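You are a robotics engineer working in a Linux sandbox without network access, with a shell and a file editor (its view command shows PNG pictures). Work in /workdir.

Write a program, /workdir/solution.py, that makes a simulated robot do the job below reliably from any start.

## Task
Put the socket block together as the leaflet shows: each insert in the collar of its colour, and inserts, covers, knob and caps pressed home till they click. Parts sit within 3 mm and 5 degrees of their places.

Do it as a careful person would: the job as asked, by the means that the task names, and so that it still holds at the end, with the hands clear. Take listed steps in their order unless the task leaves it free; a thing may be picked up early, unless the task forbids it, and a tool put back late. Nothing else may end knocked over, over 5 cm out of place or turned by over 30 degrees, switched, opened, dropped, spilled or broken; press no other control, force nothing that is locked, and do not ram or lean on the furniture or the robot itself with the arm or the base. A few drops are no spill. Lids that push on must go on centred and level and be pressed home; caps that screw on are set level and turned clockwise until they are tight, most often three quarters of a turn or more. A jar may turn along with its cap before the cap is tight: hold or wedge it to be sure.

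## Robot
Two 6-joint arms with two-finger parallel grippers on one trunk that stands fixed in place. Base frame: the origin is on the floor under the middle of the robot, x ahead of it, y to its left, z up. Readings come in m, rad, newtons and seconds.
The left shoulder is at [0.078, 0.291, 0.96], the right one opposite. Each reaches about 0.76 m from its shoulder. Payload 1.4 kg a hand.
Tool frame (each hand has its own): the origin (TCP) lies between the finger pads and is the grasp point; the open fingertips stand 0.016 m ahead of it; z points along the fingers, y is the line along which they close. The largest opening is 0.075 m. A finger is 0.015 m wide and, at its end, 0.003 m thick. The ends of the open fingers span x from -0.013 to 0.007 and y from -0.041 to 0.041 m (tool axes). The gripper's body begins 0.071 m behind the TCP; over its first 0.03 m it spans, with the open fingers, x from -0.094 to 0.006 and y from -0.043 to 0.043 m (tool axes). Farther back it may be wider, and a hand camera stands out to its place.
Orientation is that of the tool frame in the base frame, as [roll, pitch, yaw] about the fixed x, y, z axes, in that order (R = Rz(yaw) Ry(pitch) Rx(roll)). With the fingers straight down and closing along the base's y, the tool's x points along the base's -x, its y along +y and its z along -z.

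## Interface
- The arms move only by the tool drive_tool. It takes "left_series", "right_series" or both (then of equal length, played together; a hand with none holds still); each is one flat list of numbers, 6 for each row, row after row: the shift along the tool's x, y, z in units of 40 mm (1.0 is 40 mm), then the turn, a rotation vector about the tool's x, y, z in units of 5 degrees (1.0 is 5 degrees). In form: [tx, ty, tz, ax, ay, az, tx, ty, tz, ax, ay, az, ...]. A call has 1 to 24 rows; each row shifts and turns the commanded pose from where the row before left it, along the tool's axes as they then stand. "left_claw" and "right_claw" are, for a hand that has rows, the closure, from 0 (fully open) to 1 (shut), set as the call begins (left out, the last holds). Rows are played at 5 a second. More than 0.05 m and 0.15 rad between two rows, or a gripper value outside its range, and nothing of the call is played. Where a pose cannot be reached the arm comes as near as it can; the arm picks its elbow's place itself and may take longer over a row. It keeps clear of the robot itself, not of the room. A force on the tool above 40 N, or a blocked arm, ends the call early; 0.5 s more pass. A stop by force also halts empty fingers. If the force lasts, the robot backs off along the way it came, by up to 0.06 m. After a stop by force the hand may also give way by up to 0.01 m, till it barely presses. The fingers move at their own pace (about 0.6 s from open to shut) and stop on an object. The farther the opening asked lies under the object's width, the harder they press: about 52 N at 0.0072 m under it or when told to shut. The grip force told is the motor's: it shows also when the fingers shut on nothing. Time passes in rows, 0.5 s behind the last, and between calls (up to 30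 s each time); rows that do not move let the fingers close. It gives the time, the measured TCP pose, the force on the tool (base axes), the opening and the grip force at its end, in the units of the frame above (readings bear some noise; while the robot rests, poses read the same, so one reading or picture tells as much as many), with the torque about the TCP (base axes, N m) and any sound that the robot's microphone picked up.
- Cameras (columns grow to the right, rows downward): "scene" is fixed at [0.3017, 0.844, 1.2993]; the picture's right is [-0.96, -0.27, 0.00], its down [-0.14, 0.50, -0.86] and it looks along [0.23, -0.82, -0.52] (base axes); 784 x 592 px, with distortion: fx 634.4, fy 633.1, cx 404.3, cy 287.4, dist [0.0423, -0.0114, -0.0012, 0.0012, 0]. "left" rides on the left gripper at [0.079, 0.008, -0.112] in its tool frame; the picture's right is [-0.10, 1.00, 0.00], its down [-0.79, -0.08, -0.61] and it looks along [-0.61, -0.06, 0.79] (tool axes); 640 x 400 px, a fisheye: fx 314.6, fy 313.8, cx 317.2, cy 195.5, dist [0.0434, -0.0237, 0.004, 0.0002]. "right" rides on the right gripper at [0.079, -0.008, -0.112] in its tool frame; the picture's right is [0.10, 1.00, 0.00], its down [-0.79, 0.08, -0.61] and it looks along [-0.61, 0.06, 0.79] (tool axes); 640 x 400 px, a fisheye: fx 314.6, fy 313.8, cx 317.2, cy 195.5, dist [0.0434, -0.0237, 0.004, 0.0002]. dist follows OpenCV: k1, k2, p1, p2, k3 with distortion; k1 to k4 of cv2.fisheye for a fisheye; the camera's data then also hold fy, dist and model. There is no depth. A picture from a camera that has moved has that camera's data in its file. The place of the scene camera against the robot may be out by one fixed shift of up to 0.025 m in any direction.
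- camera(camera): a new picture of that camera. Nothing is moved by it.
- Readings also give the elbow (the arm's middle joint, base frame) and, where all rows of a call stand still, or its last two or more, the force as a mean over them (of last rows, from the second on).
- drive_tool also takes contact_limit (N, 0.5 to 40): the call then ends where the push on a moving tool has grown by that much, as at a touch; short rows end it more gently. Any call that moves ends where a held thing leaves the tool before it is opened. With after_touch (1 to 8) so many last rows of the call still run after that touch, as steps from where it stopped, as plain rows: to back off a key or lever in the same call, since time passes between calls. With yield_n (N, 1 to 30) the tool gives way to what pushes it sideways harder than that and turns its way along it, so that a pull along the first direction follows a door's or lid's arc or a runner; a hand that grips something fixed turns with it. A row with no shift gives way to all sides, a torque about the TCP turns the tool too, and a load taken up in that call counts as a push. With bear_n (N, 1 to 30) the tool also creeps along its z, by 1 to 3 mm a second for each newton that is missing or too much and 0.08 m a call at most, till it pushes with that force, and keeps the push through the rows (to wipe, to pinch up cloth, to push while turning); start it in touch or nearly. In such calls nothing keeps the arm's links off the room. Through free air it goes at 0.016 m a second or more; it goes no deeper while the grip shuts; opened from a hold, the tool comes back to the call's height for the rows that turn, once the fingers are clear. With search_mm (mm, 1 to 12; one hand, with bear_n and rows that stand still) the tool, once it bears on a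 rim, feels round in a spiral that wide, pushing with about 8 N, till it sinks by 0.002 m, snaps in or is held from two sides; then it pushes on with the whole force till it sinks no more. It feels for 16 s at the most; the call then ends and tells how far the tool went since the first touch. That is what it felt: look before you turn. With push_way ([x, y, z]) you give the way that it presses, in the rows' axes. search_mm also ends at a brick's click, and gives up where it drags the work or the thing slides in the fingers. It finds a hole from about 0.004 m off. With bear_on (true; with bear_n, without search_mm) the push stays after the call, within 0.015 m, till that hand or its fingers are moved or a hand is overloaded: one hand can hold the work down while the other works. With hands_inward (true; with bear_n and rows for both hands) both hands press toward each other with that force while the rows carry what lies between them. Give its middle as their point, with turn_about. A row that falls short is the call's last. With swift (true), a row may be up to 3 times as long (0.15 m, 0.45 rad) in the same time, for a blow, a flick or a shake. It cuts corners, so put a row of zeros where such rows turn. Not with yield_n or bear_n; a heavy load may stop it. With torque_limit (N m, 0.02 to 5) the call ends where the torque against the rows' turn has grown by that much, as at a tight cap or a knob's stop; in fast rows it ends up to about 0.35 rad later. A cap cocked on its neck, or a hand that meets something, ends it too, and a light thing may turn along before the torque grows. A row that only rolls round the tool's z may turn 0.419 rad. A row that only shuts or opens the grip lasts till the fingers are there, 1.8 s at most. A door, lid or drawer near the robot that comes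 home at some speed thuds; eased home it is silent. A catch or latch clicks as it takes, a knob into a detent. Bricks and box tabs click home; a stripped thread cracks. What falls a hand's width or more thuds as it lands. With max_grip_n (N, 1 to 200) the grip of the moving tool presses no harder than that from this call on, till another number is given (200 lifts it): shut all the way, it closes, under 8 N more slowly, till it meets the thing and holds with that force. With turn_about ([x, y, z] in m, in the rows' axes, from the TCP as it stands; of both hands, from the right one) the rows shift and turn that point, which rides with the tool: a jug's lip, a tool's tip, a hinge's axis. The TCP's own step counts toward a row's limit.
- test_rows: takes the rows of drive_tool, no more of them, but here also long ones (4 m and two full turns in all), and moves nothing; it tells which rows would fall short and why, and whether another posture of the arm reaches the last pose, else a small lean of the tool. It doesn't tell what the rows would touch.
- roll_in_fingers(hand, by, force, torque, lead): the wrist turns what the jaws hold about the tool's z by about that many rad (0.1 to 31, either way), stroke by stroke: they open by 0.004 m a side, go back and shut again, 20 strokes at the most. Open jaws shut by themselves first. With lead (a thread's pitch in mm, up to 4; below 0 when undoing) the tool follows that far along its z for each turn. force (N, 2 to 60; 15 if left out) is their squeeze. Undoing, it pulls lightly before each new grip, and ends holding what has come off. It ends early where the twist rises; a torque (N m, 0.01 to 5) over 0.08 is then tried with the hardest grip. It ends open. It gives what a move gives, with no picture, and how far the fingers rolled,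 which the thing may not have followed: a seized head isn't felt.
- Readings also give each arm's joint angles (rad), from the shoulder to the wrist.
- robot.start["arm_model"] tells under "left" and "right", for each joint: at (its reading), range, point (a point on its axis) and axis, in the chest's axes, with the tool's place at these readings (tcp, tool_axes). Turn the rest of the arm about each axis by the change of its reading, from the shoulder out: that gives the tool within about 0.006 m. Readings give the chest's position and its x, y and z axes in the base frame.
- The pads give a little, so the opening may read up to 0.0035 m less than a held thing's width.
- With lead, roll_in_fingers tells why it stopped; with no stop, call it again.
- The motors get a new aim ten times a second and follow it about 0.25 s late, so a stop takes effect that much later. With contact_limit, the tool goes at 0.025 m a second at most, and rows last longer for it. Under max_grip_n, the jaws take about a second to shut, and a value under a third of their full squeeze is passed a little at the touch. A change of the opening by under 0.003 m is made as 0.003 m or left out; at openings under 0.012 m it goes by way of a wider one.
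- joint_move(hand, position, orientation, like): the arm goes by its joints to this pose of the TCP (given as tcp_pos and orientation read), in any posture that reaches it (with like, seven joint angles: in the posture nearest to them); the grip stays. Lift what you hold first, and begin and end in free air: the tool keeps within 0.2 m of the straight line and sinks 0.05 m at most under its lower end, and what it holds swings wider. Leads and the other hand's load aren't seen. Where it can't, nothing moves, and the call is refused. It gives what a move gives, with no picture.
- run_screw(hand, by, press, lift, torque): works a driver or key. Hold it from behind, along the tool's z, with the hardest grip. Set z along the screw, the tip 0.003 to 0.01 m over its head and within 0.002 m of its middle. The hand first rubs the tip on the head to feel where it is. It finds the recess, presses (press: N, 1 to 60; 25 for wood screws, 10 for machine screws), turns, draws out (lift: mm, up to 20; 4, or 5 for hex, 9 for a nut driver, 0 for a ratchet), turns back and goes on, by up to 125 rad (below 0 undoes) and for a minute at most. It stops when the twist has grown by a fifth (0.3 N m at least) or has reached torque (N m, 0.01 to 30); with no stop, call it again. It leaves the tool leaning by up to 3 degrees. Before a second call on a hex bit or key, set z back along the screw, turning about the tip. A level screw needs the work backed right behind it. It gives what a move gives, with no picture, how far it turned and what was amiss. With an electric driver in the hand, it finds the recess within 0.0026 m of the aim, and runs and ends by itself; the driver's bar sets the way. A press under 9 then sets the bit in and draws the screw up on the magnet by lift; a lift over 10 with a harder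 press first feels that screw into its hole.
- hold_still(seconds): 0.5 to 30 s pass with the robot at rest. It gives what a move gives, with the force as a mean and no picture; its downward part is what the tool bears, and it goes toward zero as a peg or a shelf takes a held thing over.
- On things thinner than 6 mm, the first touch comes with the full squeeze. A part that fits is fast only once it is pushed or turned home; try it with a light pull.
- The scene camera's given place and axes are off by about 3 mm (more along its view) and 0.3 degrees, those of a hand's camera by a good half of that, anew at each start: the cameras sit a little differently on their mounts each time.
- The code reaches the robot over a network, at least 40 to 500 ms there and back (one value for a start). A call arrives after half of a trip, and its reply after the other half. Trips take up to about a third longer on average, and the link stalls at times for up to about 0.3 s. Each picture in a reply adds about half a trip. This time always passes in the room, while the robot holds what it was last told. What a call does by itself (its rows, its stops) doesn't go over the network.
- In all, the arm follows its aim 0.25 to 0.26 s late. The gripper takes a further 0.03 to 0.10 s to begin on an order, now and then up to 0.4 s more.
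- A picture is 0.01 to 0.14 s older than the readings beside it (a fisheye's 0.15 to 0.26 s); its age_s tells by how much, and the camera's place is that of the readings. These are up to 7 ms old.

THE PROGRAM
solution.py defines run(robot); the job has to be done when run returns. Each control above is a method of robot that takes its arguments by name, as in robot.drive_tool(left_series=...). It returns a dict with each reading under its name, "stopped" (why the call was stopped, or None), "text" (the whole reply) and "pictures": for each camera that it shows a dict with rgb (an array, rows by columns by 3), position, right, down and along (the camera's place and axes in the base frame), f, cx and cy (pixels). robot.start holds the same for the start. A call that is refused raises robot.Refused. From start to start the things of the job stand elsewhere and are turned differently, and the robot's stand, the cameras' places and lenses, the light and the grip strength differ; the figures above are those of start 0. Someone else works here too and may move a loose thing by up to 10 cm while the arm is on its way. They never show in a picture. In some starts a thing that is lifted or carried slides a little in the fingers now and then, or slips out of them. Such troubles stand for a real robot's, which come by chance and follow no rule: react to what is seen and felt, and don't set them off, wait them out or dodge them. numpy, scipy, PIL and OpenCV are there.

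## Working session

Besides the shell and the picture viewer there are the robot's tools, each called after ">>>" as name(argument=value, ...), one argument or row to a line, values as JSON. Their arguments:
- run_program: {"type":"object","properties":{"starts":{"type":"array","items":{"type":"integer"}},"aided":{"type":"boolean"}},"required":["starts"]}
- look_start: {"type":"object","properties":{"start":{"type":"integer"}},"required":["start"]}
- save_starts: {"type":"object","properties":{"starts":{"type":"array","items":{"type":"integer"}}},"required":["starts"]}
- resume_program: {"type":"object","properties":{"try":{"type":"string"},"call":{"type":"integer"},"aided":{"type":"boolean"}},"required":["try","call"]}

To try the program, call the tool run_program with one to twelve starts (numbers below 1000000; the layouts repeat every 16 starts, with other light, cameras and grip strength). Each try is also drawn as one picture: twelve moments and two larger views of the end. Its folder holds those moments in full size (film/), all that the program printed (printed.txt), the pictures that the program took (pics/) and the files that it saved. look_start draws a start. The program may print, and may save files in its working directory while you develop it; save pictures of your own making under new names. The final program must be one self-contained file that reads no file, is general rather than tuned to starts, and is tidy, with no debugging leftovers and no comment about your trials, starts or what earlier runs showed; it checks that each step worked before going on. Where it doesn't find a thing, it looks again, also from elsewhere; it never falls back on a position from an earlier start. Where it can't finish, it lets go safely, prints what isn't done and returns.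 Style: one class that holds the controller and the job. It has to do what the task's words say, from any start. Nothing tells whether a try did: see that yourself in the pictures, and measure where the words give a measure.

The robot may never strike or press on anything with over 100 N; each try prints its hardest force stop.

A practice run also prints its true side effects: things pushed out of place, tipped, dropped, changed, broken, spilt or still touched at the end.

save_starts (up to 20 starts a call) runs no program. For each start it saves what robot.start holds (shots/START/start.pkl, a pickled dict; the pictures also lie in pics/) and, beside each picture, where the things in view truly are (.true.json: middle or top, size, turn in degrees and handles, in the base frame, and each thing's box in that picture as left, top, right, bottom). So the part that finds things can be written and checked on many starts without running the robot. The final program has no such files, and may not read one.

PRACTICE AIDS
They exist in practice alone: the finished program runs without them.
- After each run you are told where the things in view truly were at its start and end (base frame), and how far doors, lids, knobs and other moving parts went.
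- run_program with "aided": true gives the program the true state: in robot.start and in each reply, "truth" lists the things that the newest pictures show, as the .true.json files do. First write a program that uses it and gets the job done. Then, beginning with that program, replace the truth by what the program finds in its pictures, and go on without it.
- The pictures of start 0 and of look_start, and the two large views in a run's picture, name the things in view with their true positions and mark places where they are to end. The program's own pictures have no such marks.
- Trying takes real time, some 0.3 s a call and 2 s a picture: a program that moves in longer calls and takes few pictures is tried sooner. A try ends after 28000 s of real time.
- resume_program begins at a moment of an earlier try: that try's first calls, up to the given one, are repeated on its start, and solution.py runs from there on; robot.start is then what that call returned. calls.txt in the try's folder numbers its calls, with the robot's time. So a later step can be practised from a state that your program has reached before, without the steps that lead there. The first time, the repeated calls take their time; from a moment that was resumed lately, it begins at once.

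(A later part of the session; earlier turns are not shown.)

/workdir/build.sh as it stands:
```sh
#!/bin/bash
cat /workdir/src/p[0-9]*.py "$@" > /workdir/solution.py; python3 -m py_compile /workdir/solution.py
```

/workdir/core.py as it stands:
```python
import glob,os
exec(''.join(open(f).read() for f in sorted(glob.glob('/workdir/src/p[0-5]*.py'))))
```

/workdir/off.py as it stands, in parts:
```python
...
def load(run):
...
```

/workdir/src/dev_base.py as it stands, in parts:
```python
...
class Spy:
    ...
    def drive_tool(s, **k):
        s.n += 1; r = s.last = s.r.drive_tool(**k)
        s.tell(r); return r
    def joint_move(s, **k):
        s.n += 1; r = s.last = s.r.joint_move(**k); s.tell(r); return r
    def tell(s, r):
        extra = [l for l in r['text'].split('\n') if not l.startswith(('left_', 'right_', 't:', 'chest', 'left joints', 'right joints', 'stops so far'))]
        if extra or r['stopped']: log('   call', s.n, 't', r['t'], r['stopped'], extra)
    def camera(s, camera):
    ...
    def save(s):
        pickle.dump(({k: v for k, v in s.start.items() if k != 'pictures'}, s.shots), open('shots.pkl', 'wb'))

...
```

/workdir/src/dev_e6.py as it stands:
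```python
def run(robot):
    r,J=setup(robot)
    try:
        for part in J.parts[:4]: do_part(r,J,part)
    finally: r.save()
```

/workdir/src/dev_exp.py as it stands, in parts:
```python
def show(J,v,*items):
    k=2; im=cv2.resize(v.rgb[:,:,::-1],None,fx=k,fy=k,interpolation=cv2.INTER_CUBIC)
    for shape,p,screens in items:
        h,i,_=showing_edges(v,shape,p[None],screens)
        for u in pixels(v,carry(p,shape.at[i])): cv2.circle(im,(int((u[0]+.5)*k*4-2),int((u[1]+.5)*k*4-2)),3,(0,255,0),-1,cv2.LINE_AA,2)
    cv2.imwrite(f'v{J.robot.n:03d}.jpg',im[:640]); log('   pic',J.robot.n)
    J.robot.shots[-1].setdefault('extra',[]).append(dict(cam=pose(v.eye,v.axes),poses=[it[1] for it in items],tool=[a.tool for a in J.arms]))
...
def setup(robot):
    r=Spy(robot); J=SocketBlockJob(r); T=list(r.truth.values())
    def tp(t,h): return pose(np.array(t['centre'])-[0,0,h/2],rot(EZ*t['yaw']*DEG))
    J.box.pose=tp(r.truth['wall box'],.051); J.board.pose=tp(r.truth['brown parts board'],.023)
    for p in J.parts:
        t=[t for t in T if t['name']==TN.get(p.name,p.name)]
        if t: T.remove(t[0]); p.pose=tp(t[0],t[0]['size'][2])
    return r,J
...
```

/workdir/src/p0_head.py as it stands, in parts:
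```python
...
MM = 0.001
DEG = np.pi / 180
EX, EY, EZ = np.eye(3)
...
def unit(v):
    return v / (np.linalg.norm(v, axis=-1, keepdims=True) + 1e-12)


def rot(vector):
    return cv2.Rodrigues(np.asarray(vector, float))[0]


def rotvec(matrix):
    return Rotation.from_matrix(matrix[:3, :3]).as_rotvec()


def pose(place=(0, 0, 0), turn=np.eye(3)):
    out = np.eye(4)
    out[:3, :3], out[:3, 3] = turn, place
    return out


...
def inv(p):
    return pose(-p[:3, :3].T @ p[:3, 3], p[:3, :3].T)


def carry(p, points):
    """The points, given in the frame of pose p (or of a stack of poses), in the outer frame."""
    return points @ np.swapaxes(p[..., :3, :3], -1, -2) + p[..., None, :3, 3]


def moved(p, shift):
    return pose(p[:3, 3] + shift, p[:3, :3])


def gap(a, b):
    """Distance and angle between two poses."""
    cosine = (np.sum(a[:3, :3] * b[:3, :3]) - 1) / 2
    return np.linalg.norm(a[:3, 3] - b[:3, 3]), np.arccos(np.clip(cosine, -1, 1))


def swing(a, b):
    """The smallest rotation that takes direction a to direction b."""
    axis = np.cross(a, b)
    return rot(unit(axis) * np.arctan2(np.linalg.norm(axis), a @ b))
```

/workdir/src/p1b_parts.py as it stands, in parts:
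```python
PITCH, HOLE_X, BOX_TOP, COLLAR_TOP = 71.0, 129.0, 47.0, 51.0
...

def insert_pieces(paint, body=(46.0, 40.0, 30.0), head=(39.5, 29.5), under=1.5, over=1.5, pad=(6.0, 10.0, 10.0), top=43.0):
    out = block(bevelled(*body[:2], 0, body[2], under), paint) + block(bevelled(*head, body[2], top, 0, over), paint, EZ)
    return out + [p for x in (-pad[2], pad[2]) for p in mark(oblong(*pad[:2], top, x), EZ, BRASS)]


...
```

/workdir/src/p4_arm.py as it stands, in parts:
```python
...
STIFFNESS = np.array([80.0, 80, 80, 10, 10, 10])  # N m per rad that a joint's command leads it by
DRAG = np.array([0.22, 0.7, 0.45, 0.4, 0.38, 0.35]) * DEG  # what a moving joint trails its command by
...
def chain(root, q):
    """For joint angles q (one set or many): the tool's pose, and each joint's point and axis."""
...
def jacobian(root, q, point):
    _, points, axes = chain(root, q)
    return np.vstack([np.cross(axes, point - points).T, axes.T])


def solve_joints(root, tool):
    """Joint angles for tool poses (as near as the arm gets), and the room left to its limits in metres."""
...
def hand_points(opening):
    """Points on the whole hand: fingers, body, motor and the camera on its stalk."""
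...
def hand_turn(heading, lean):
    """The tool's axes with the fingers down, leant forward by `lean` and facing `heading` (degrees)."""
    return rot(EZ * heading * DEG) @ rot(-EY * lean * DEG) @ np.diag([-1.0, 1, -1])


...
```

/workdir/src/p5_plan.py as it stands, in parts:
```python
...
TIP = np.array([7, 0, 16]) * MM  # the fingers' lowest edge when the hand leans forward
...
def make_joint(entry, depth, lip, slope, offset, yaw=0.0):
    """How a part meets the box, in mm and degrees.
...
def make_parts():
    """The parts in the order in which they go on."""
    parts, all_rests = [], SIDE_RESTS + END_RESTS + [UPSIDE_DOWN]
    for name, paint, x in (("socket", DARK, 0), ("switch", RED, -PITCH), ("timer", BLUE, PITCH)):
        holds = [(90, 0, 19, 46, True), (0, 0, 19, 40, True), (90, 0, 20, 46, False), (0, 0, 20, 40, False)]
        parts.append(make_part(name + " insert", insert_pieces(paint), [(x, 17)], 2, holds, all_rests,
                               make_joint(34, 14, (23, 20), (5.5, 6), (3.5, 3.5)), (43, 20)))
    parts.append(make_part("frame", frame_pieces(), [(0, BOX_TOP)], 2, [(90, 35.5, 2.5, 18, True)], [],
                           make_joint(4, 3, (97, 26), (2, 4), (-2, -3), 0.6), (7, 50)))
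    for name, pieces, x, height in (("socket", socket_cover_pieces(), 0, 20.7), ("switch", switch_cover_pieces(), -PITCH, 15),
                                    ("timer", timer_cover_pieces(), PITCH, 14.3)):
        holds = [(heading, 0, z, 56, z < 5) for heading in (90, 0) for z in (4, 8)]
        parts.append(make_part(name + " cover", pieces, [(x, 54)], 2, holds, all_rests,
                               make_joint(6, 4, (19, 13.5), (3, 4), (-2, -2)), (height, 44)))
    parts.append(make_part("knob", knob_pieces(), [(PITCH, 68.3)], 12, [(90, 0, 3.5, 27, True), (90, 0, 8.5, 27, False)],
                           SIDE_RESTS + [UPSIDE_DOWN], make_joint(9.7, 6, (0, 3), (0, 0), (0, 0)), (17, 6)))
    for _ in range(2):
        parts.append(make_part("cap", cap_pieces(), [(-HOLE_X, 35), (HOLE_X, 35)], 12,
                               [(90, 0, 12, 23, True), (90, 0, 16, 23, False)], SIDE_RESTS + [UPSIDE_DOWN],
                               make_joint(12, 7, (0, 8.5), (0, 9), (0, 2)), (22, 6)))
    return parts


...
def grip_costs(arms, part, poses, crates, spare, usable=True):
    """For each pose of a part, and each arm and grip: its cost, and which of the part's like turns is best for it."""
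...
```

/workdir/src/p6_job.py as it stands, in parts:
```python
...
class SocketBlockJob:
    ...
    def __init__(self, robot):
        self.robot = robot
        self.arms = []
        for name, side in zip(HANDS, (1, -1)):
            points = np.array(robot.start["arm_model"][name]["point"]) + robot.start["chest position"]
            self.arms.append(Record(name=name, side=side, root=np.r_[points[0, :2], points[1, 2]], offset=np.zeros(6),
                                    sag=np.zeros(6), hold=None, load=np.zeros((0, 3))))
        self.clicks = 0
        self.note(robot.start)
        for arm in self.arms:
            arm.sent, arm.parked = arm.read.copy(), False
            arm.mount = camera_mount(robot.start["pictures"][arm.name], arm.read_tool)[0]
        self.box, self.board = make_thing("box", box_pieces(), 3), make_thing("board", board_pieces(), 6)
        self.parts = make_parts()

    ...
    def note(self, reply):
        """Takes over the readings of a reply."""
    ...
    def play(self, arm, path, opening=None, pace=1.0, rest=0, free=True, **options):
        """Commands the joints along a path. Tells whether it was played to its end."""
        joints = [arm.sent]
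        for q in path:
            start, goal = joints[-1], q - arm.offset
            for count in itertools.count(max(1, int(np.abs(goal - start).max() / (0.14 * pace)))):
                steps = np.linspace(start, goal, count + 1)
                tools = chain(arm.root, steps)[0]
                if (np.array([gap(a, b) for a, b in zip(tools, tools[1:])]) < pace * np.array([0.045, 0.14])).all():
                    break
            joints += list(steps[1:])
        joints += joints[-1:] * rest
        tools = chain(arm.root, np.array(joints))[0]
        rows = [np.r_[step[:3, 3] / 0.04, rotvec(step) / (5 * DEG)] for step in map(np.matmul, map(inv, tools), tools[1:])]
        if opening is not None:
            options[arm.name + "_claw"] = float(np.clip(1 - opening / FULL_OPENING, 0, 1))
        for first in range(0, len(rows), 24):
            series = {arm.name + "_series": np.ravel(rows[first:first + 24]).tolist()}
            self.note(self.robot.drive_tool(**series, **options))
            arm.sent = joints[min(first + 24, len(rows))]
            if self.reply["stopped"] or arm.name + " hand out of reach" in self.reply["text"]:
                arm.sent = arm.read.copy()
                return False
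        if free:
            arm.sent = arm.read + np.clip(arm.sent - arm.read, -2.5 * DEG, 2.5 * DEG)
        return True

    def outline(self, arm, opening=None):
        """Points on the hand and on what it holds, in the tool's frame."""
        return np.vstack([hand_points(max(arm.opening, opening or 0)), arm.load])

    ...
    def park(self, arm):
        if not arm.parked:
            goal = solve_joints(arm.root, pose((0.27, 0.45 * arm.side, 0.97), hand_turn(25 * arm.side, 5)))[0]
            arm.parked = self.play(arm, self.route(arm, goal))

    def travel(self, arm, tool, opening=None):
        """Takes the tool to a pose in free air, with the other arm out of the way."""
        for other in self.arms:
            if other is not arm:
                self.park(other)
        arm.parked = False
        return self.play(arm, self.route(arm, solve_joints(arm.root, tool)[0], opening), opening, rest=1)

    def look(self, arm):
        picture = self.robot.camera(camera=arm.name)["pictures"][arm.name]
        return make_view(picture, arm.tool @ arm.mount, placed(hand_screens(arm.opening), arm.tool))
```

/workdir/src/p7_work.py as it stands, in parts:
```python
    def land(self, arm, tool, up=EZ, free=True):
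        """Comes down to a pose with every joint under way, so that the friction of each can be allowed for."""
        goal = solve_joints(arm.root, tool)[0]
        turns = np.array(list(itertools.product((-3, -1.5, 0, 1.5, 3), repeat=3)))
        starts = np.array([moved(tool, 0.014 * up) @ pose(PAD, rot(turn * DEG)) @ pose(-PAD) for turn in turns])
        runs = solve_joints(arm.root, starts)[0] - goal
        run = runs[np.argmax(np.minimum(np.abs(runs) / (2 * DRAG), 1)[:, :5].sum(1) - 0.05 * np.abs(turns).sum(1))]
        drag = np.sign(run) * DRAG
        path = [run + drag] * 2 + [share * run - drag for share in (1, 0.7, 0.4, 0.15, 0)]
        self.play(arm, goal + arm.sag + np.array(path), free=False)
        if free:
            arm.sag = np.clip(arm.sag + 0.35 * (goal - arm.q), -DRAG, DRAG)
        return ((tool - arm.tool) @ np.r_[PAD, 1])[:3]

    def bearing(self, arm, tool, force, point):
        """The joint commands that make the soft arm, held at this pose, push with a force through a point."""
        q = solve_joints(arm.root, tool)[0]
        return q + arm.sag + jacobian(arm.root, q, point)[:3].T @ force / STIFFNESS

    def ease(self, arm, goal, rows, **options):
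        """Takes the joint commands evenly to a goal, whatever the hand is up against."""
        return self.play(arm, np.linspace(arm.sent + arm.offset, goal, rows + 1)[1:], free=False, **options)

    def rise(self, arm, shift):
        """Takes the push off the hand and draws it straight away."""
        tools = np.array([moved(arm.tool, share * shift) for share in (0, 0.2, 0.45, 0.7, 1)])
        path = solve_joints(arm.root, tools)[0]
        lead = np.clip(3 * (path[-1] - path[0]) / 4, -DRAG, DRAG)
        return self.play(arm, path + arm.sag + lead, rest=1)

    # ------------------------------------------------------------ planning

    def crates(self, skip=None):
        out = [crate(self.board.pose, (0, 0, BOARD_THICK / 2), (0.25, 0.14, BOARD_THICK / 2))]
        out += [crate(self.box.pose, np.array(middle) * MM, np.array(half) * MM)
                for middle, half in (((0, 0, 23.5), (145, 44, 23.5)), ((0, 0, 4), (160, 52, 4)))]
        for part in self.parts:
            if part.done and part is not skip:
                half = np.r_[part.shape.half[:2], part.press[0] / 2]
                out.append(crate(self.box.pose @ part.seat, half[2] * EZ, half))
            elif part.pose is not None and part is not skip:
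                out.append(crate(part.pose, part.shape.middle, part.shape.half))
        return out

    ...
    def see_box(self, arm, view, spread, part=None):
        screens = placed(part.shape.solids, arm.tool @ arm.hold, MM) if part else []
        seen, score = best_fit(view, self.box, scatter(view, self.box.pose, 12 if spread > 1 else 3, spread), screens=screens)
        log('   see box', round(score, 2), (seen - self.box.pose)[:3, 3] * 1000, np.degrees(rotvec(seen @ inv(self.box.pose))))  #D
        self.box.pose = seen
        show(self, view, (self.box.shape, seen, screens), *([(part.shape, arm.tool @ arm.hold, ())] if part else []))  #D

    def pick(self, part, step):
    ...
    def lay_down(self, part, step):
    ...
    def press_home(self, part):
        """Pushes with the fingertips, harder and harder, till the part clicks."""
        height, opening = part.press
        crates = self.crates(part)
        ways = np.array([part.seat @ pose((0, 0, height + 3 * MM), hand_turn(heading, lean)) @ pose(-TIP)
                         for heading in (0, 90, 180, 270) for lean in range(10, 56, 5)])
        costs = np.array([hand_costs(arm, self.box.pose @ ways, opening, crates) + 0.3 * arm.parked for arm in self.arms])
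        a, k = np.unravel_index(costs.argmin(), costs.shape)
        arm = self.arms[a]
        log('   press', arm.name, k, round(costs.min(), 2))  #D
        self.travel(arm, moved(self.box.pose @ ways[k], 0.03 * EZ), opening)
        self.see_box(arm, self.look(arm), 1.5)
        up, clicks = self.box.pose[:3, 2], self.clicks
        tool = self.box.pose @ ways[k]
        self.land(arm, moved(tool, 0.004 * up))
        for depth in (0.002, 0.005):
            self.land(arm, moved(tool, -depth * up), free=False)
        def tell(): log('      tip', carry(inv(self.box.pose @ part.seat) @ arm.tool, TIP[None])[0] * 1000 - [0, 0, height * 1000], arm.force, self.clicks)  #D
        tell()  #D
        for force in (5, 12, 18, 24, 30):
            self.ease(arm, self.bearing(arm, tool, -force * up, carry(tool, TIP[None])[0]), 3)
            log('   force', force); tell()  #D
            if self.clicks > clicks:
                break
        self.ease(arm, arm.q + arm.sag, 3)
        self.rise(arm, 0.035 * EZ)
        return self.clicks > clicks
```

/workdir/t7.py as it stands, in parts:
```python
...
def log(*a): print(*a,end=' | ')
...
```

View /workdir/v/s.png

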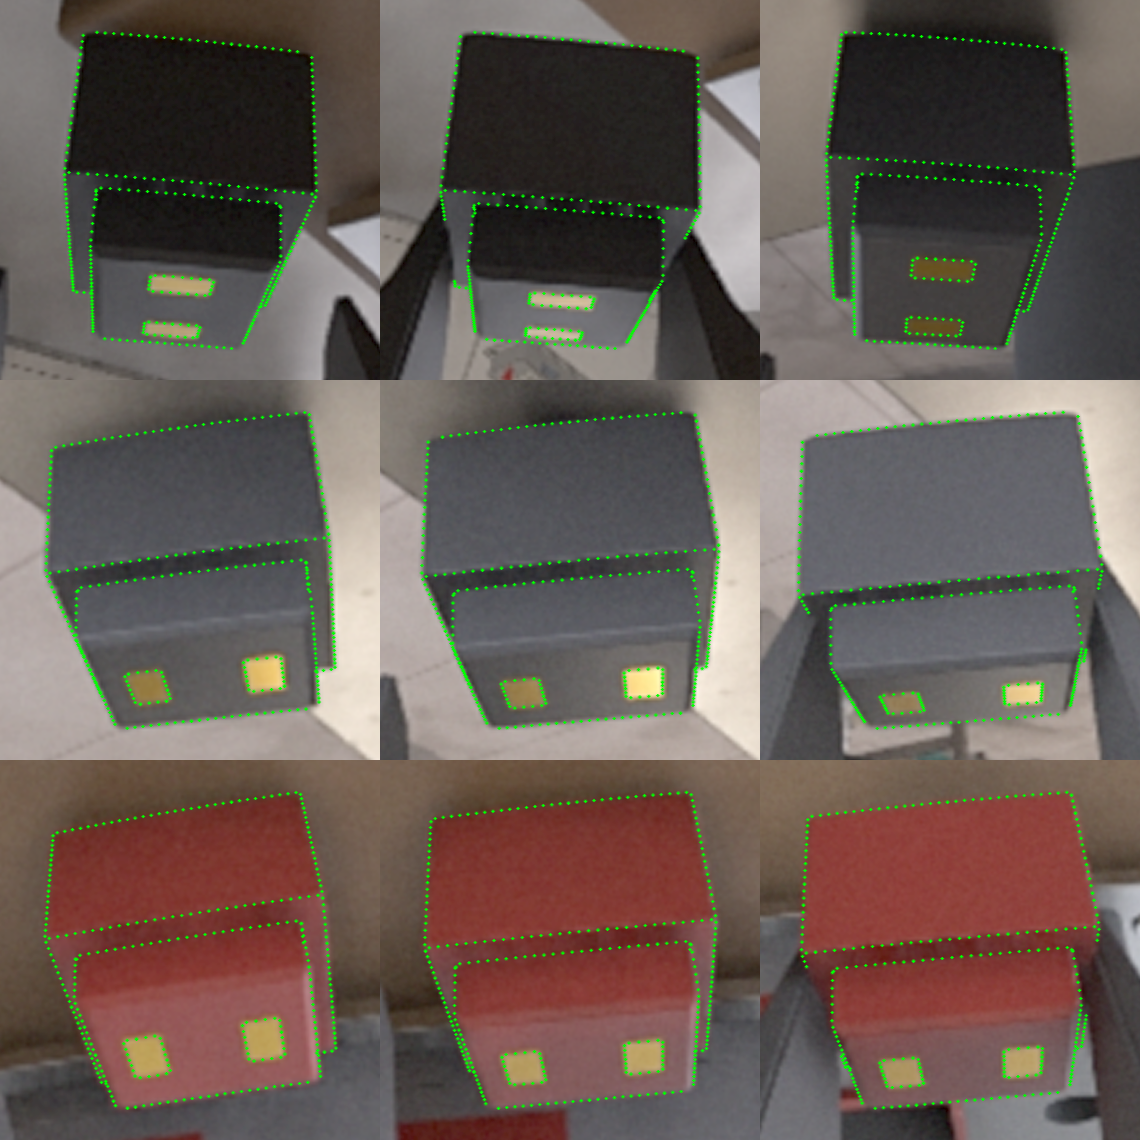

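```bash
cd /workdir && python3 - <<'EOF'
def sub(f,*pairs):
    s=open(f).read()
    for a,b in zip(pairs[::2],pairs[1::2]):
        assert a in s,(f,a); s=s.replace(a,b)
    open(f,'w').write(s)
open('ed.py','w').write('''def sub(f,*pairs):
    f='/workdir/src/'+f; s=open(f).read()
    for a,b in zip(pairs[::2],pairs[1::2]):
        assert a in s,(f,a); s=s.replace(a,b)
    open(f,'w').write(s)
def between(f,start,end,new):
    f='/workdir/src/'+f; s=open(f).read(); i=s.index(start); j=s.index(end,i) if end else len(s)
    open(f,'w').write(s[:i]+new+s[j:])
''')
from ed import *
sub('p1b_parts.py','body=(46.0, 40.0, 30.0), head=(39.5, 29.5), under=1.5, over=1.5, pad=(6.0, 10.0, 10.0)','body=(46.0, 40.0, 31.0), head=(38.0, 30.0), under=1.5, over=1.75, pad=(6.2, 10.2, 10.0)')
sub('p5_plan.py','(19, 13.5)','(19, 15)')
sub('p7_work.py','half = np.r_[part.shape.half[:2], part.press[0] / 2]','''proud = part.shape.points[part.shape.points[:, 2] + part.seat[2, 3] > COLLAR_TOP * MM]
                half = np.r_[proud.max(0)[:2], part.press[0] / 2]''',
'arm.sag = np.clip(arm.sag + 0.35 * (goal - arm.q), -DRAG, DRAG)','arm.sag = np.clip(arm.sag + goal - arm.q - 0.65 * np.clip(goal - arm.q, -2 * DRAG, 2 * DRAG), -4 * DRAG, 4 * DRAG)',
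'        return self.play(arm, path + arm.sag + lead, rest=1)\n','        self.play(arm, path + arm.sag + lead, rest=1)\n        self.retake(arm)\n')
sub('p6_job.py','''                arm.sent = arm.read.copy()
                return False''','''                arm.sent, arm.adrift = arm.read.copy(), True
                return False''','arm.sent, arm.parked = arm.read.copy(), False','arm.sent, arm.parked, arm.adrift = arm.read.copy(), False, True',
'''        arm.parked = False
''','''        arm.parked = False
        self.retake(arm)
''','''    def outline(self''','''    def retake(self, arm):
        """After a stop the robot's command is not known exactly: sets it outright, in free air."""
        if arm.adrift:
            goal = solve_joints(arm.root, moved(arm.read_tool, 0.01 * EZ))[0]
            tool = chain(arm.root, goal)[0]
            try:
                self.note(self.robot.joint_move(hand=arm.name, position=tool[:3, 3].tolist(),
                                                orientation=Rotation.from_matrix(tool[:3, :3]).as_euler("xyz").tolist()))
                arm.sent, arm.adrift = goal, False
            except self.robot.Refused:
                log('retake refused')  #D
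                pass

    def outline(self''')
EOF
./build.sh src/dev_base.py src/dev_exp.py src/dev_e6.py; python3 t7.py 10 | grep frame
```

```text
plan frame 0.12 0.44 seat | left 35 0.018000000000000002 0.0
```

>>> run_program(
  starts=[14],
  aided=true,
)

```text
start 14: the program ran to its end; ended at 280 s after 146 calls; force stops 0; side effects: none; picture: runs/018_start14/film.png
truly, at the start (base frame, m): wall box middle [0.566, 0.128, 0.777], turned -97.0 degrees; cover frame middle [0.532, 0.357, 0.765], turned -7.0 degrees; switch insert middle [0.49, 0.239, 0.773], turned -97.0 degrees; socket insert middle [0.598, -0.08, 0.773], turned 40.0 degrees; timer insert middle [0.369, 0.07, 0.773], turned -151.0 degrees; switch cover middle [0.357, 0.173, 0.76], turned -177.0 degrees; socket cover middle [0.378, 0.271, 0.762], turned -89.0 degrees; timer cover middle [0.446, -0.003, 0.764], turned -30.0 degrees; timer knob middle [0.393, -0.072, 0.76], turned 45.0 degrees; blanking cap middle [0.46, -0.111, 0.751], turned -67.0 degrees; blanking cap middle [0.45, 0.127, 0.763], turned 152.0 degrees; brown parts board middle [0.494, 0.153, 0.751], turned -97.0 degrees; tart middle [0.566, 0.483, 0.754], turned 147.0 degrees
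truly, at the end (base frame, m): wall box middle [0.565, 0.128, 0.777], turned -97.0 degrees; cover frame middle [0.565, 0.128, 0.802], turned -97.0 degrees; switch insert middle [0.574, 0.199, 0.792], turned -97.0 degrees; socket insert middle [0.565, 0.128, 0.792], turned -97.0 degrees; timer insert middle [0.557, 0.058, 0.793], turned -97.0 degrees; switch cover middle [0.357, 0.173, 0.76], turned -177.0 degrees; socket cover middle [0.378, 0.271, 0.762], turned -89.0 degrees; timer cover middle [0.446, -0.003, 0.764], turned -30.0 degrees; timer knob middle [0.393, -0.072, 0.76], turned 45.0 degrees; blanking cap middle [0.46, -0.111, 0.751], turned -67.0 degrees; blanking cap middle [0.45, 0.127, 0.763], turned 152.0 degrees; brown parts board middle [0.494, 0.153, 0.751], turned -97.0 degrees; socket block leaflet middle [0.845, 0.045, 0.873], turned -82.0 degrees; tart middle [0.566, 0.483, 0.754], turned 147.0 degrees; tart middle [0.65, 0.482, 0.754], turned -99.0 degrees; tart middle [0.734, 0.483, 0.754], turned 15.0 degrees
truly, parts that move: pizza box left front ear turns from 90 (shut) to 0 (open) degrees: -0 at the start, -0 to -0 on the way, -0 at the end
```

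```bash
cd /workdir && sed -i "s/if extra or r\['stopped'\]: log('   call', s.n, 't', r\['t'\], r\['stopped'\], extra)/if extra or r['stopped']: log('   call', s.n, [e[:70] for e in extra])/" src/dev_base.py; grep -v '   pic\|   force' runs/018_start14/dev.log | cut -c1-130
```

```text
plan socket insert 0.17 1.62 stage
   arm right width 0.04 lean 35.0
   see part 0.86 [601.2 -72.9 757.8]
   see part 0.88 [599.5 -72.7 758.2]
   land [ 0.2 -0.4  0.0]
   closed 38.9 40.0
   see held 0.82 [ 1.1  0.0 -0.5] [ 0.1 -0.2 -0.2]
   see part 0.77 [270.1  20.3 743.6]
plan socket insert 0.22 0.13 seat
   arm left width 0.046 lean 33.8422867177215
   see part 0.88 [269.7   2.7 743.5]
   see part 0.84 [270.4   4.3 743.5]
   land [ 1.2 -1.1  1.7]
   land [ 0.5 -0.4  0.1]
   closed 45.1 46.0
   see held 0.83 [-0.3 -0.3 -1.5] [-0.3 -0.6  0.1]
   see box 0.88 [ 3.6 -8.5  5.6] [-3.1 -1.4  2.5]
   see held 0.71 [-0.0 -0.1  0.3] [-0.0  0.5  0.0]
   see box 0.88 [-1.3 -1.8  0.2] [ 0.1 -0.0 -0.3]
      at [-4.1 -4.5 -2.9] [-3.9 -4.3  1.3] [-6.1  5.2  0.1] [-2.0  1.4  0.0]
      at [-4.9 -7.8 -5.7] [-4.7 -7.6 -1.2] [-6.7  5.4  0.1] [-0.1  0.0  0.6]
      at [ 1.3 -0.1 -6.0] [ 1.5  0.1 -2.0] [-6.0  4.9 -0.1] [-4.7  3.3 -0.6]
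      at [  0.5  -0.6 -11.8] [ 0.4 -0.4 -9.3] [-6.6  0.5 -0.2] [ 4.4 -0.3  1.0]
      at [  0.7  -0.6 -17.0] [  0.5  -0.4 -16.8] [-0.9 -0.3 -0.3] [ 4.9 -1.0  1.4]
      at [ -1.4  -0.3 -17.2] [ -1.3  -0.3 -17.0] [-0.6  0.0  0.1] [ 3.4 -1.0  1.9]
   depth 17.0
   see box 0.84 [-0.9  1.8  0.5] [-0.1  0.0  0.0]
   seen at [ 0.4  0.8 16.4]
   press left 14 0.11
   see box 0.84 [ 1.7 -1.0 -1.1] [0.1 0.0 0.3]
      tip [1.8 1.5 2.9] [-4.0  1.9  1.0] 0
      tip [ 2.6 -0.0  1.9] [-2.3  0.5  3.8] 0
      tip [ 2.2 -1.3 -0.7] [-0.6 -0.6 10.6] 0
      tip [ 2.9 -3.4 -2.7] [ 0.5 -0.4 15.4] 0
   call 51 t 104.7 stopped in row 3 (left hand): the arm was blocked (hand on something outside); the commanded pose is now the me
      tip [4.8 5.7 3.4] [ 0.7 -0.2  1.0] 1
DONE socket insert True
CHECKPOINT socket insert 54
plan switch insert 0.07 0.11 seat
   arm left width 0.046 lean 25.000000000000018
   see part 0.86 [494.0 233.9 754.6]
   see part 0.86 [493.5 235.7 754.6]
   land [0.1 0.4 0.5]
   closed 45.1 46.0
   see held 0.86 [-0.3 -0.2 -0.9] [-0.2 -0.0  0.0]
   see box 0.76 [3.9 1.3 1.9] [ 0.8 -0.1 -0.1]
   see held 0.85 [ 0.0 -0.1  0.1] [0.0 0.2 0.0]
   see box 0.74 [ 0.3  2.6 -0.1] [-0.1 -0.2  0.2]
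      at [-4.3 -4.1 -2.9] [-4.1 -3.9  1.4] [-6.1  5.4  0.1] [-3.6  1.4 -0.5]
      at [-5.0 -6.4 -5.6] [-4.8 -6.1 -1.2] [-6.5  5.4  0.1] [ 3.3 -0.2  2.1]
      at [ 3.4  0.0 -6.8] [ 3.5  0.3 -2.8] [-6.0  4.7 -0.2] [-6.7  2.6 -1.0]
      at [  2.5  -0.8 -12.5] [  2.4  -0.6 -10.1] [-6.4  0.5 -0.1] [3.2 0.1 1.3]
      at [  2.7  -0.9 -17.4] [  2.6  -0.8 -17.2] [-0.9 -0.3 -0.3] [ 7.1 -1.4 -0.3]
      at [  0.4  -0.7 -18.3] [  0.3  -0.6 -18.1] [-0.5 -0.0 -0.2] [ 4.0 -0.5  2.9]
   depth 18.1
   see box 0.78 [-1.2  0.1 -0.2] [ 0.0 -0.1 -0.1]
   seen at [ 0.3  0.4 16.0]
   press left 13 0.09
   see box 0.73 [ 1.0 -1.0  0.7] [0.1 0.1 0.1]
      tip [ 1.1 -0.3  2.0] [-3.7  1.4  1.8] 1
      tip [ 0.8 -0.7  1.5] [ 1.4 -1.2  4.5] 1
      tip [ 0.3 -1.9 -0.8] [ 0.8 -0.1 10.0] 1
      tip [ 0.9 -4.1 -3.2] [ 0.9  0.5 15.9] 1
   call 85 t 164.2 None ['heard: snap']
      tip [ 0.7 -6.9 -7.4] [ 1.6  1.6 20.1] 2
DONE switch insert True
CHECKPOINT switch insert 87
plan timer insert 0.08 0.19 seat
   arm left width 0.046 lean 29.999999999999993
   see part 0.94 [365.4  58.4 755.8]
   see part 0.93 [364.7  58.9 755.7]
   land [0.3 0.6 1.3]
   land [-0.1 -0.3  1.4]
   closed 45.1 46.0
   see held 0.91 [-0.9 -0.3 -1.8] [-0.2 -0.2  0.1]
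   see box 0.69 [-7.4 -4.7 -6.1] [-1.2  0.4 -0.0]
   see held 0.86 [-0.0 -0.1  0.1] [ 0.1  0.0 -0.1]
   see box 0.69 [-1.0  1.7  0.3] [-0.0  0.1 -0.1]
      at [-2.8 -4.8 -5.2] [-2.5 -4.5 -0.6] [-6.6  5.7 -0.1] [ 3.7 -2.2  0.1]
      at [-2.2 -7.4 -6.5] [-2.1 -7.1 -1.9] [-6.6  5.6 -0.2] [-6.4  2.8 -0.7]
      at [ 3.4 -0.5 -6.0] [ 3.5 -0.2 -1.9] [-5.8  5.1 -0.3] [-1.0  2.0 -0.2]
      at [  0.2  -0.1 -12.2] [ 0.2  0.1 -9.7] [-6.2  0.9 -0.1] [ 5.6 -2.3  1.7]
      at [  2.3  -1.1 -15.9] [  2.3  -1.0 -15.9] [-0.6 -0.5 -0.1] [ 5.5 -2.0  0.9]
      at [  1.5  -1.1 -16.2] [  1.4  -1.0 -16.2] [-0.3 -0.3 -0.2] [ 3.8 -1.8 -0.1]
   depth 16.2
   see box 0.67 [-1.3 -0.9  0.6] [ 0.1 -0.2 -0.2]
   seen at [ 0.2  0.6 17.4]
   press left 15 0.14
   see box 0.7 [ 1.2 -2.3  0.8] [-0.3  0.1 -0.2]
      tip [1.7 1.7 2.6] [ 0.4 -1.6  0.8] 2
      tip [ 1.6 -0.6  0.9] [-1.7  1.2  3.4] 2
      tip [ 2.1 -1.9 -1.6] [ 2.1 -0.9  9.2] 2
      tip [ 2.2 -4.0 -4.6] [ 1.3  0.2 16.2] 2
   call 119 t 227.0 stopped in row 3 (left hand): the arm was blocked (hand on something outside); the commanded pose is now the m
      tip [4.7 3.6 1.3] [ 1.8 -0.7  0.2] 3
DONE timer insert True
CHECKPOINT timer insert 122
plan frame 0.06 0.38 seat
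   arm left width 0.018000000000000002 lean 25.000000000000004
   see part 0.9 [539.2 362.3 765.1]
   see part 0.86 [537.8 364.0 765.4]
   land [-1.3 -0.2 -2.0]
   land [-1.6 -0.7 -1.1]
   land [-1.0  0.3 -0.5]
   closed 16.8 18.000000000000004
   see held 0.82 [ 1.9 -0.2 -1.8] [ 0.2 -0.1  0.1]
   see box 0.7 [6.1 3.6 3.0] [ 1.0 -0.5  0.3]
   see held 0.86 [-0.1  0.1  0.0] [-0.2 -0.1 -0.1]
   see box 0.64 [-0.2  1.1  2.5] [-0.2 -1.8  0.1]
      at [ 0.4  3.1 -3.8] [0.4 3.9 1.7] [-4.1  2.1 -0.4] [-3.5  2.1 -1.5]
      at [ 0.3  1.0 -6.3] [ 0.1  2.4 -0.5] [-4.4  2.3 -0.7] [1.0 0.6 0.8]
      at [-2.5 -0.3 -8.4] [-2.5  0.4 -2.0] [-4.6  2.5 -0.3] [ 4.8 -1.8  2.4]
      at [-3.5  0.1 -7.8] [-3.5  0.4 -3.4] [-4.5  1.4 -0.0] [ 2.4 -0.7  4.6]
      at [-3.8 -0.8 -7.0] [-3.9 -0.6 -5.4] [-0.5  0.8 -0.2] [-0.4 -0.6  4.3]
      at [-1.4 -0.6 -5.7] [-1.5 -0.1 -4.7] [-0.2  0.6 -0.3] [-1.6  0.9  2.4]
   depth 4.7
   see box 0.64 [-0.9  1.5 -3.0] [0.1 2.0 0.1]
   seen at [ 0.1 -0.6  2.2]
DONE frame True
CHECKPOINT frame 146
```

```bash
cd /workdir && python3 - <<'EOF'
from off import *
root=np.array([.058,.291,.96])
st,S=load('runs/018_start14'); root=S[-1].root; print(root)
for name,xy,lean in (('socket',(.566,.128),30),('switch',(.574,.199),25),('timer',(.557,.058),35),('far',(.64,.04),50),('near',(.48,.1),12)):
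    tool=pose((*xy,.816),hand_turn(-7,lean))@pose(-TIP); q,room=solve_joints(root,tool); tip=carry(tool,TIP[None])[0]
    for F in (18,22,24,30):
        dq=jacobian(root,q,tip)[:3].T@(-F*EZ)/STIFFNESS; d,a=gap(chain(root,q+dq)[0],tool)
        print(name,F,np.degrees(dq).round(1),round(d*1000),round(np.degrees(a),1),round(room*1000))
EOF
grep -h 'stopped' runs/018_start14/dev.log | cut -c1-400; sed -n 48,53p runs/018_start14/calls.txt | cut -c1-300
```

```text
[0.06 0.3  0.96]
socket 18 [ 0.   6.6  4.2  8.5 -0.9  0. ] 113 19.3 63
socket 22 [ 0.   8.1  5.1 10.3 -1.2  0. ] 137 23.6 63
socket 24 [ 0.   8.8  5.5 11.3 -1.3  0. ] 149 25.7 63
socket 30 [ 0.  11.1  6.9 14.1 -1.6  0. ] 183 32.1 63
switch 18 [ 0.   6.5  3.9  6.4 -0.2  0. ] 101 16.8 52
switch 22 [ 0.   7.9  4.8  7.8 -0.3  0. ] 122 20.6 52
switch 24 [ 0.   8.7  5.3  8.5 -0.3  0. ] 133 22.4 52
switch 30 [ 0.  10.8  6.6 10.6 -0.4  0. ] 163 28.0 52
timer 18 [ 0.   6.9  4.4 10.2 -2.   0. ] 126 21.5 64
timer 22 [ 0.   8.4  5.3 12.5 -2.4  0. ] 152 26.3 64
timer 24 [ 0.   9.2  5.8 13.6 -2.6  0. ] 165 28.7 64
timer 30 [ 0.  11.4  7.3 17.  -3.3  0. ] 203 35.8 64
far 18 [ 0.   7.9  5.1 16.  -2.6  0. ] 177 29.1 44
far 22 [ 0.   9.7  6.2 19.6 -3.2  0. ] 213 35.6 44
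far 24 [ 0.  10.6  6.8 21.3 -3.4  0. ] 231 38.8 44
far 30 [ 0.  13.2  8.5 26.7 -4.3  0. ] 282 48.5 44
near 18 [ 0.   5.7  3.2  0.3  0.4 -0. ] 66 9.3 51
near 22 [ 0.   7.   3.9  0.4  0.5 -0. ] 80 11.4 51
near 24 [ 0.   7.7  4.3  0.4  0.5 -0. ] 87 12.4 51
near 30 [ 0.   9.6  5.3  0.6  0.6 -0. ] 109 15.5 51
   call 51 t 104.7 stopped in row 3 (left hand): the arm was blocked (hand on something outside); the commanded pose is now the measured one ['heard: snap', 'stopped in row 3 (left hand): the arm was blocked (hand on something outside); the commanded pose is now the measured one']
   call 119 t 227.0 stopped in row 3 (left hand): the arm was blocked (hand on something outside); the commanded pose is now the measured one ['heard: snap', 'stopped in row 3 (left hand): the arm was blocked (hand on something outside); the commanded pose is now the measured one']
48 99.4 s drive_tool
49 101.0 s drive_tool
50 102.7 s drive_tool
51 104.7 s drive_tool
52 106.4 s drive_tool
53 108.7 s drive_tool
```

```bash
cd /workdir && cat > src/dev_e7.py <<'EOF'
def run(robot):
    r,J=setup(robot); arm=J.arms[0]
    def go(lean):
        way=pose((-.115,.02,.047),hand_turn(90,lean))@pose(-TIP)
        J.travel(arm,moved(J.box.pose@way,.03*EZ),.012); J.see_box(arm,J.look(arm),1.5); tool=J.box.pose@way
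        J.land(arm,moved(tool,.003*EZ)); J.land(arm,moved(tool,-.002*EZ),free=False); return tool,carry(tool,TIP[None])[0]
    def tell(tag,tool):
        d,a=gap(chain(arm.root,arm.sent)[0],arm.read_tool); log(tag,round(d*1000),round(np.degrees(a),1),np.degrees(arm.sent-arm.read),arm.force,((arm.tool-tool)@np.r_[TIP,1])[:3]*1000,np.degrees(rotvec(arm.tool@inv(tool))))
    def off(): J.ease(arm,arm.q+arm.sag,3); J.rise(arm,.035*EZ)
    for lean,forces in ((12,(10,20,26,29,32,35,38)),(50,(6,12,14,16,18,20,22,24,26))):
        tool,tip=go(lean)
        for F in forces:
            ok=J.ease(arm,J.bearing(arm,tool,-F*EZ,tip),3,rest=2); tell(f'lean {lean} F {F}',tool)
            if not ok: break
        off()
    for rows,rest in ((1,0),(1,3)):
        tool,tip=go(50); J.ease(arm,J.bearing(arm,tool,-12*EZ,tip),3); J.ease(arm,J.bearing(arm,tool,-28*EZ,tip),rows,rest=rest); tell('fast',tool); off()
    tool,tip=go(50); J.ease(arm,J.bearing(arm,tool,-12*EZ,tip),3); tell('pre',tool)
    a=chain(arm.root,J.bearing(arm,tool,-12*EZ,tip))[0]; b=chain(arm.root,J.bearing(arm,tool,-24*EZ,tip))[0]; step=inv(a)@b
    for k in range(2):
        J.note(r.drive_tool(left_series=[0.]*6*10,bear_n=25,push_way=unit(step[:3,3]).tolist())); tell('bear',tool)
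    arm.sent=arm.read.copy(); arm.adrift=True; J.retake(arm)
EOF
./build.sh src/dev_base.py src/dev_exp.py src/dev_e7.py
```

```text
(no output)
```

>>> run_program(
  starts=[12],
  aided=true,
)

```text
start 12: the program ran to its end; ended at 83 s after 51 calls; force stops 0; side effects: none; picture: runs/019_start12/film.png
truly, at the start (base frame, m): wall box middle [0.477, -0.039, 0.777], turned -90.0 degrees; cover frame middle [0.415, 0.184, 0.765], turned 0.0 degrees; switch insert middle [0.389, 0.049, 0.773], turned -90.0 degrees; socket insert middle [0.378, -0.329, 0.761], turned -56.0 degrees; timer insert middle [0.369, -0.026, 0.773], turned -21.0 degrees; switch cover middle [0.281, -0.022, 0.76], turned 26.0 degrees; socket cover middle [0.251, 0.065, 0.759], turned 104.0 degrees; timer cover middle [0.512, -0.287, 0.761], turned -71.0 degrees; timer knob middle [0.284, -0.262, 0.76], turned -142.0 degrees; blanking cap middle [0.335, -0.211, 0.763], turned -72.0 degrees; blanking cap middle [0.272, -0.215, 0.763], turned -105.0 degrees; brown parts board middle [0.403, -0.024, 0.751], turned -90.0 degrees
truly, at the end (base frame, m): wall box middle [0.477, -0.039, 0.777], turned -90.0 degrees; cover frame middle [0.415, 0.184, 0.765], turned 0.0 degrees; switch insert middle [0.389, 0.049, 0.773], turned -90.0 degrees; socket insert middle [0.378, -0.329, 0.761], turned -56.0 degrees; timer insert middle [0.369, -0.026, 0.773], turned -21.0 degrees; switch cover middle [0.281, -0.022, 0.76], turned 26.0 degrees; socket cover middle [0.25, 0.065, 0.759], turned 104.0 degrees; timer cover middle [0.512, -0.287, 0.761], turned -72.0 degrees; timer knob middle [0.284, -0.262, 0.76], turned -142.0 degrees; blanking cap middle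 [0.335, -0.211, 0.763], turned -72.0 degrees; blanking cap middle [0.272, -0.215, 0.763], turned -105.0 degrees; brown parts board middle [0.403, -0.024, 0.751], turned -90.0 degrees; tart middle [0.516, 0.383, 0.754], turned 147.0 degrees; socket block leaflet middle [0.764, -0.085, 0.873], turned -107.0 degrees; tart middle [0.6, 0.382, 0.754], turned -99.0 degrees; tart middle [0.684, 0.383, 0.754], turned 15.0 degrees
```

```bash
cd /workdir && grep -v '   pic' runs/019_start12/dev.log | cut -c1-200
```

```text
   see box 0.84 [ 9.4 -9.7  5.0] [-1.4 -3.2  0.6]
lean 12 F 10 43 6.4 [ 0.0  3.2  2.1  1.1  0.5 -0.2] [ 0.0 -0.1  8.8] [-0.2 -0.8 -1.0] [-0.1  0.2 -0.3]
lean 12 F 20 84 12.6 [0.2 6.4 3.8 2.4 0.7 0.0] [ 3.0 -1.1 19.9] [-1.6 -1.4 -3.9] [ 0.1  0.3 -0.3]
lean 12 F 26 105 16.0 [0.2 8.5 4.2 3.2 1.0 0.1] [ 0.2 -1.4 23.9] [-4.3 -0.2 -7.0] [ 0.2  0.9 -0.3]
lean 12 F 29 116 17.6 [0.2 9.2 5.1 3.2 1.1 0.1] [ 0.0 -0.9 25.8] [-5.0 -0.1 -8.1] [ 0.3  1.1 -0.4]
lean 12 F 32 124 19.1 [0.2 9.7 5.6 3.7 1.1 0.1] [ 1.2 -1.5 29.1] [ -6.3   0.6 -12.6] [ 0.5  1.5 -0.4]
   call 12 ['stopped in row 5 (left hand): the arm was blocked (hand on something o']
lean 12 F 35 0 0.0 [0.0 0.0 0.0 0.0 0.0 0.0] [-0.9  0.1  3.1] [-0.4 -2.1  0.6] [-0.4 -0.4 -0.2]
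   see box 0.4 [ 3.8 -1.5  5.7] [-0.3 -2.0 -0.6]
lean 50 F 6 55 10.3 [-0.0  1.9  1.7  6.6 -1.5  0.1] [ 1.2 -1.2  6.9] [ 3.5 -2.3  2.5] [-0.6 -0.7  0.1]
lean 50 F 12 100 18.8 [ 0.1  3.8  2.8 11.9 -2.7  0.3] [ 1.5 -0.5 12.1] [ 0.3 -2.7 -0.8] [-0.6 -0.2 -0.2]
   call 22 ['stopped in row 5 (left hand): the arm was blocked (hand on something o']
lean 50 F 14 0 0.0 [0.0 0.0 0.0 0.0 0.0 0.0] [0.0 0.5 0.4] [10.1 -3.7 11.1] [-1.6 -3.1  0.9]
   see box 0.74 [-9.4 -1.3  6.2] [-0.8  2.2  0.9]
   call 31 ['stopped in row 3 (left hand): the arm was blocked (hand on something o']
fast 0 0.0 [0.0 0.0 0.0 0.0 0.0 0.0] [-1.8  1.1  4.5] [-1.1  4.2 -0.6] [-0.2 -0.5  0.8]
   see box 0.76 [ 0.1 -0.6  0.7] [ 0.0 -0.1 -0.1]
   call 40 ['stopped in row 6 (left hand): the arm was blocked (hand on something o']
fast 0 0.0 [0.0 0.0 0.0 0.0 0.0 0.0] [-2.5  1.7  2.6] [-7.8  3.2 -1.7] [0.2 0.5 0.5]
   see box 0.78 [ 1.8  1.9 -0.6] [-0.1  0.1  0.2]
pre 91 16.8 [-0.1  3.4  2.8 10.4 -2.4 -0.0] [ 0.3 -1.1 11.7] [-1.4 -0.2 -4.9] [ 0.2  0.7 -0.4]
   call 49 ['stopped in row 10 (left hand): the arm was blocked (hand on something ']
bear 89 27.7 [ 0.2  6.0 -9.6 31.0 -5.1 -0.3] [0.9 0.8 1.3] [-6.5 11.2  5.7] [-4.4 -9.0  1.3]
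bear 82 37.0 [  1.3   1.7 -16.7  51.5  -5.8   0.6] [0.9 0.4 8.1] [-11.4   5.4   1.4] [-10.3 -16.5   1.4]
```

```bash
cd /workdir && python3 - <<'EOF'
from ed import *
sub('p5_plan.py','[(x, 17)], 2, holds','[(x, 19)], 2, holds','make_joint(34, 14,','make_joint(32, 14,','make_joint(6, 4,','make_joint(8, 4.5,')
between('p7_work.py','        for force in (5, 12','        self.rise(arm, 0.035 * EZ)\n        return self.clicks','''        touch = self.bearing(arm, tool, -4 * up, carry(tool, TIP[None])[0])
        self.ease(arm, touch, 2)
        tell()  #D
        for force in (10, 14, 18, 22, 27, 33):
            push = self.bearing(arm, tool, -force * up, carry(tool, TIP[None])[0])
            self.play(arm, [touch + share * (push - touch) for share in (0.3, 0.6, 0.85, 1, 1, 1, 0.6, 0.3, 0)], free=False)
            log('   force', force); tell()  #D
            if self.clicks > clicks:
                break
        self.ease(arm, arm.q + arm.sag, 2)
''')
EOF
cat > src/dev_e8.py <<'EOF'
def run(robot):
    r,J=setup(robot); L,R=J.arms; both=J.arms; rng=np.random.default_rng(0)
    try:
      for part in J.parts[4:7]:
        r.tag=part.name; home=part.pose
        c,t=grip_costs([L],part,[part.pose],J.crates(part),.014,part.grips.fitting); g=c[0].argmin()
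        step=Record(arm=L,take=part.turns[t[0,g]]@part.grips.tool[g],width=.056,renamed=np.eye(4),goal=home,seat=None)
        J.pick(part,step)
        def best(root,Ts): q,room=solve_joints(root,np.array(Ts)); k=room.argmax(); log('room',room[k]); return Ts[k]
        at=np.array([.40,.03,1.0])
        J.travel(L,best(L.root,[pose(at,swing(EZ,unit(np.array([0,1,.35])))@rot(EZ*a*DEG))@inv(L.hold) for a in range(0,360,10)]))
        P=L.tool@L.hold
        for d in ((0,0,-1),(.5,.2,-1),(-.3,.5,-1)):
            d=P[:3,:3]@unit(np.array(d,float)); Ts=[pose(P[:3,3]+.19*d,swing(EZ,-d)@rot(EZ*a*DEG))@inv(R.mount) for a in range(0,360,10)]
            Ts=[T for T in Ts if carry(T,hand_points(.075))[:,2].min()>.85]
            R.parked=False; J.play(R,[solve_joints(R.root,best(R.root,Ts))[0]],rest=2); v=J.look(R); show(J,v,(part.shape,P,()))
        J.play(R,[solve_joints(R.root,moved(R.tool,-.12*EY))[0]]); J.park(R)
        J.lay_down(part,step)
    finally: r.save()
EOF
./build.sh src/dev_base.py src/dev_exp.py src/dev_e8.py
```

```text
(no output)
```

>>> run_program(
  starts=[14],
  aided=true,
)

```text
start 14: the program crashed; ended at 34 s after 15 calls; force stops 0; side effects: sb socket cover is still touched; picture: runs/020_start14/film.png
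truly, at the start (base frame, m): wall box middle [0.566, 0.128, 0.777], turned -97.0 degrees; cover frame middle [0.532, 0.357, 0.765], turned -7.0 degrees; switch insert middle [0.49, 0.239, 0.773], turned -97.0 degrees; socket insert middle [0.598, -0.08, 0.773], turned 40.0 degrees; timer insert middle [0.369, 0.07, 0.773], turned -151.0 degrees; switch cover middle [0.357, 0.173, 0.76], turned -177.0 degrees; socket cover middle [0.378, 0.271, 0.762], turned -89.0 degrees; timer cover middle [0.446, -0.003, 0.764], turned -30.0 degrees; timer knob middle [0.393, -0.072, 0.76], turned 45.0 degrees; blanking cap middle [0.46, -0.111, 0.751], turned -67.0 degrees; blanking cap middle [0.45, 0.127, 0.763], turned 152.0 degrees; brown parts board middle [0.494, 0.153, 0.751], turned -97.0 degrees; tart middle [0.566, 0.483, 0.754], turned 147.0 degrees
truly, at the end (base frame, m): wall box middle [0.566, 0.128, 0.777], turned -97.0 degrees; cover frame middle [0.532, 0.357, 0.765], turned -7.0 degrees; switch insert middle [0.49, 0.239, 0.773], turned -97.0 degrees; socket insert middle [0.598, -0.08, 0.773], turned 40.0 degrees; timer insert middle [0.369, 0.07, 0.773], turned -151.0 degrees; switch cover middle [0.357, 0.173, 0.76], turned -177.0 degrees; socket cover middle [0.404, 0.042, 0.996], turned 25.0 degrees; timer cover middle [0.446, -0.003, 0.764], turned -30.0 degrees; timer knob middle [0.393, -0.072, 0.76], turned 45.0 degrees; blanking cap middle [0.46, -0.111, 0.751], turned -67.0 degrees; blanking cap middle [0.45, 0.127, 0.763], turned 152.0 degrees; brown parts board middle [0.494, 0.153, 0.751], turned -97.0 degrees; socket block leaflet middle [0.845, 0.045, 0.873], turned -82.0 degrees
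Traceback (most recent call last):
  File "solution.py", line 1122, in run
    R.parked=False; J.play(R,[solve_joints(R.root,best(R.root,Ts))[0]],rest=2); v=J.look(R); show(J,v,(part.shape,P,()))
                                                  ~~~~^^^^^^^^^^^
  File "solution.py", line 1115, in best
    def best(root,Ts): q,room=solve_joints(root,np.array(Ts)); k=room.argmax(); log('room',room[k]); return Ts[k]
                              ~~~~~~~~~~~~^^^^^^^^^^^^^^^^^^^
  File "solution.py", line 465, in solve_joints
    hand = tool[..., :3, :3]
           ~~~~^^^^^^^^^^^^^
IndexError: too many indices for array: array is 1-dimensional, but 2 were indexed
```

```bash
cd /workdir && cat runs/020_start14/dev.log | cut -c1-200 | tr '\n' ';' | sed 's/  */ /g'
```

```text
 pic 4; see part 0.91 [377.7 268.5 750.1]; pic 6; see part 0.9 [376.9 270.2 750.5]; land [ 1.5 -0.1 1.1]; land [-0.6 -0.7 0.5]; closed 55.4 56.0; see held 0.77 [ 0.1 -0.2 -1.0] [ 0.0 2.1 -0.4]; pic 11;room 0.059930329585046946;room 0.11627110821174265; pic 15;
```

```bash
cd /workdir && python3 - <<'EOF'
from ed import *
sub('dev_e8.py',"Ts=[T for T in Ts if carry(T,hand_points(.075))[:,2].min()>.85]","Ts=[T for T in Ts if carry(T,hand_points(.075))[:,2].min()>.84]\n            if not Ts: continue","np.array([0,1,.35])","np.array([0,1,.1])","((0,0,-1),(.5,.2,-1),(-.3,.5,-1))","((0,0,-1),(.5,.2,-1),(-.3,-.5,-1))","at=np.array([.40,.03,1.0])","at=np.array([.40,.03,1.05])")
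EOF
./build.sh src/dev_base.py src/dev_exp.py src/dev_e8.py
```

```text
(no output)
```

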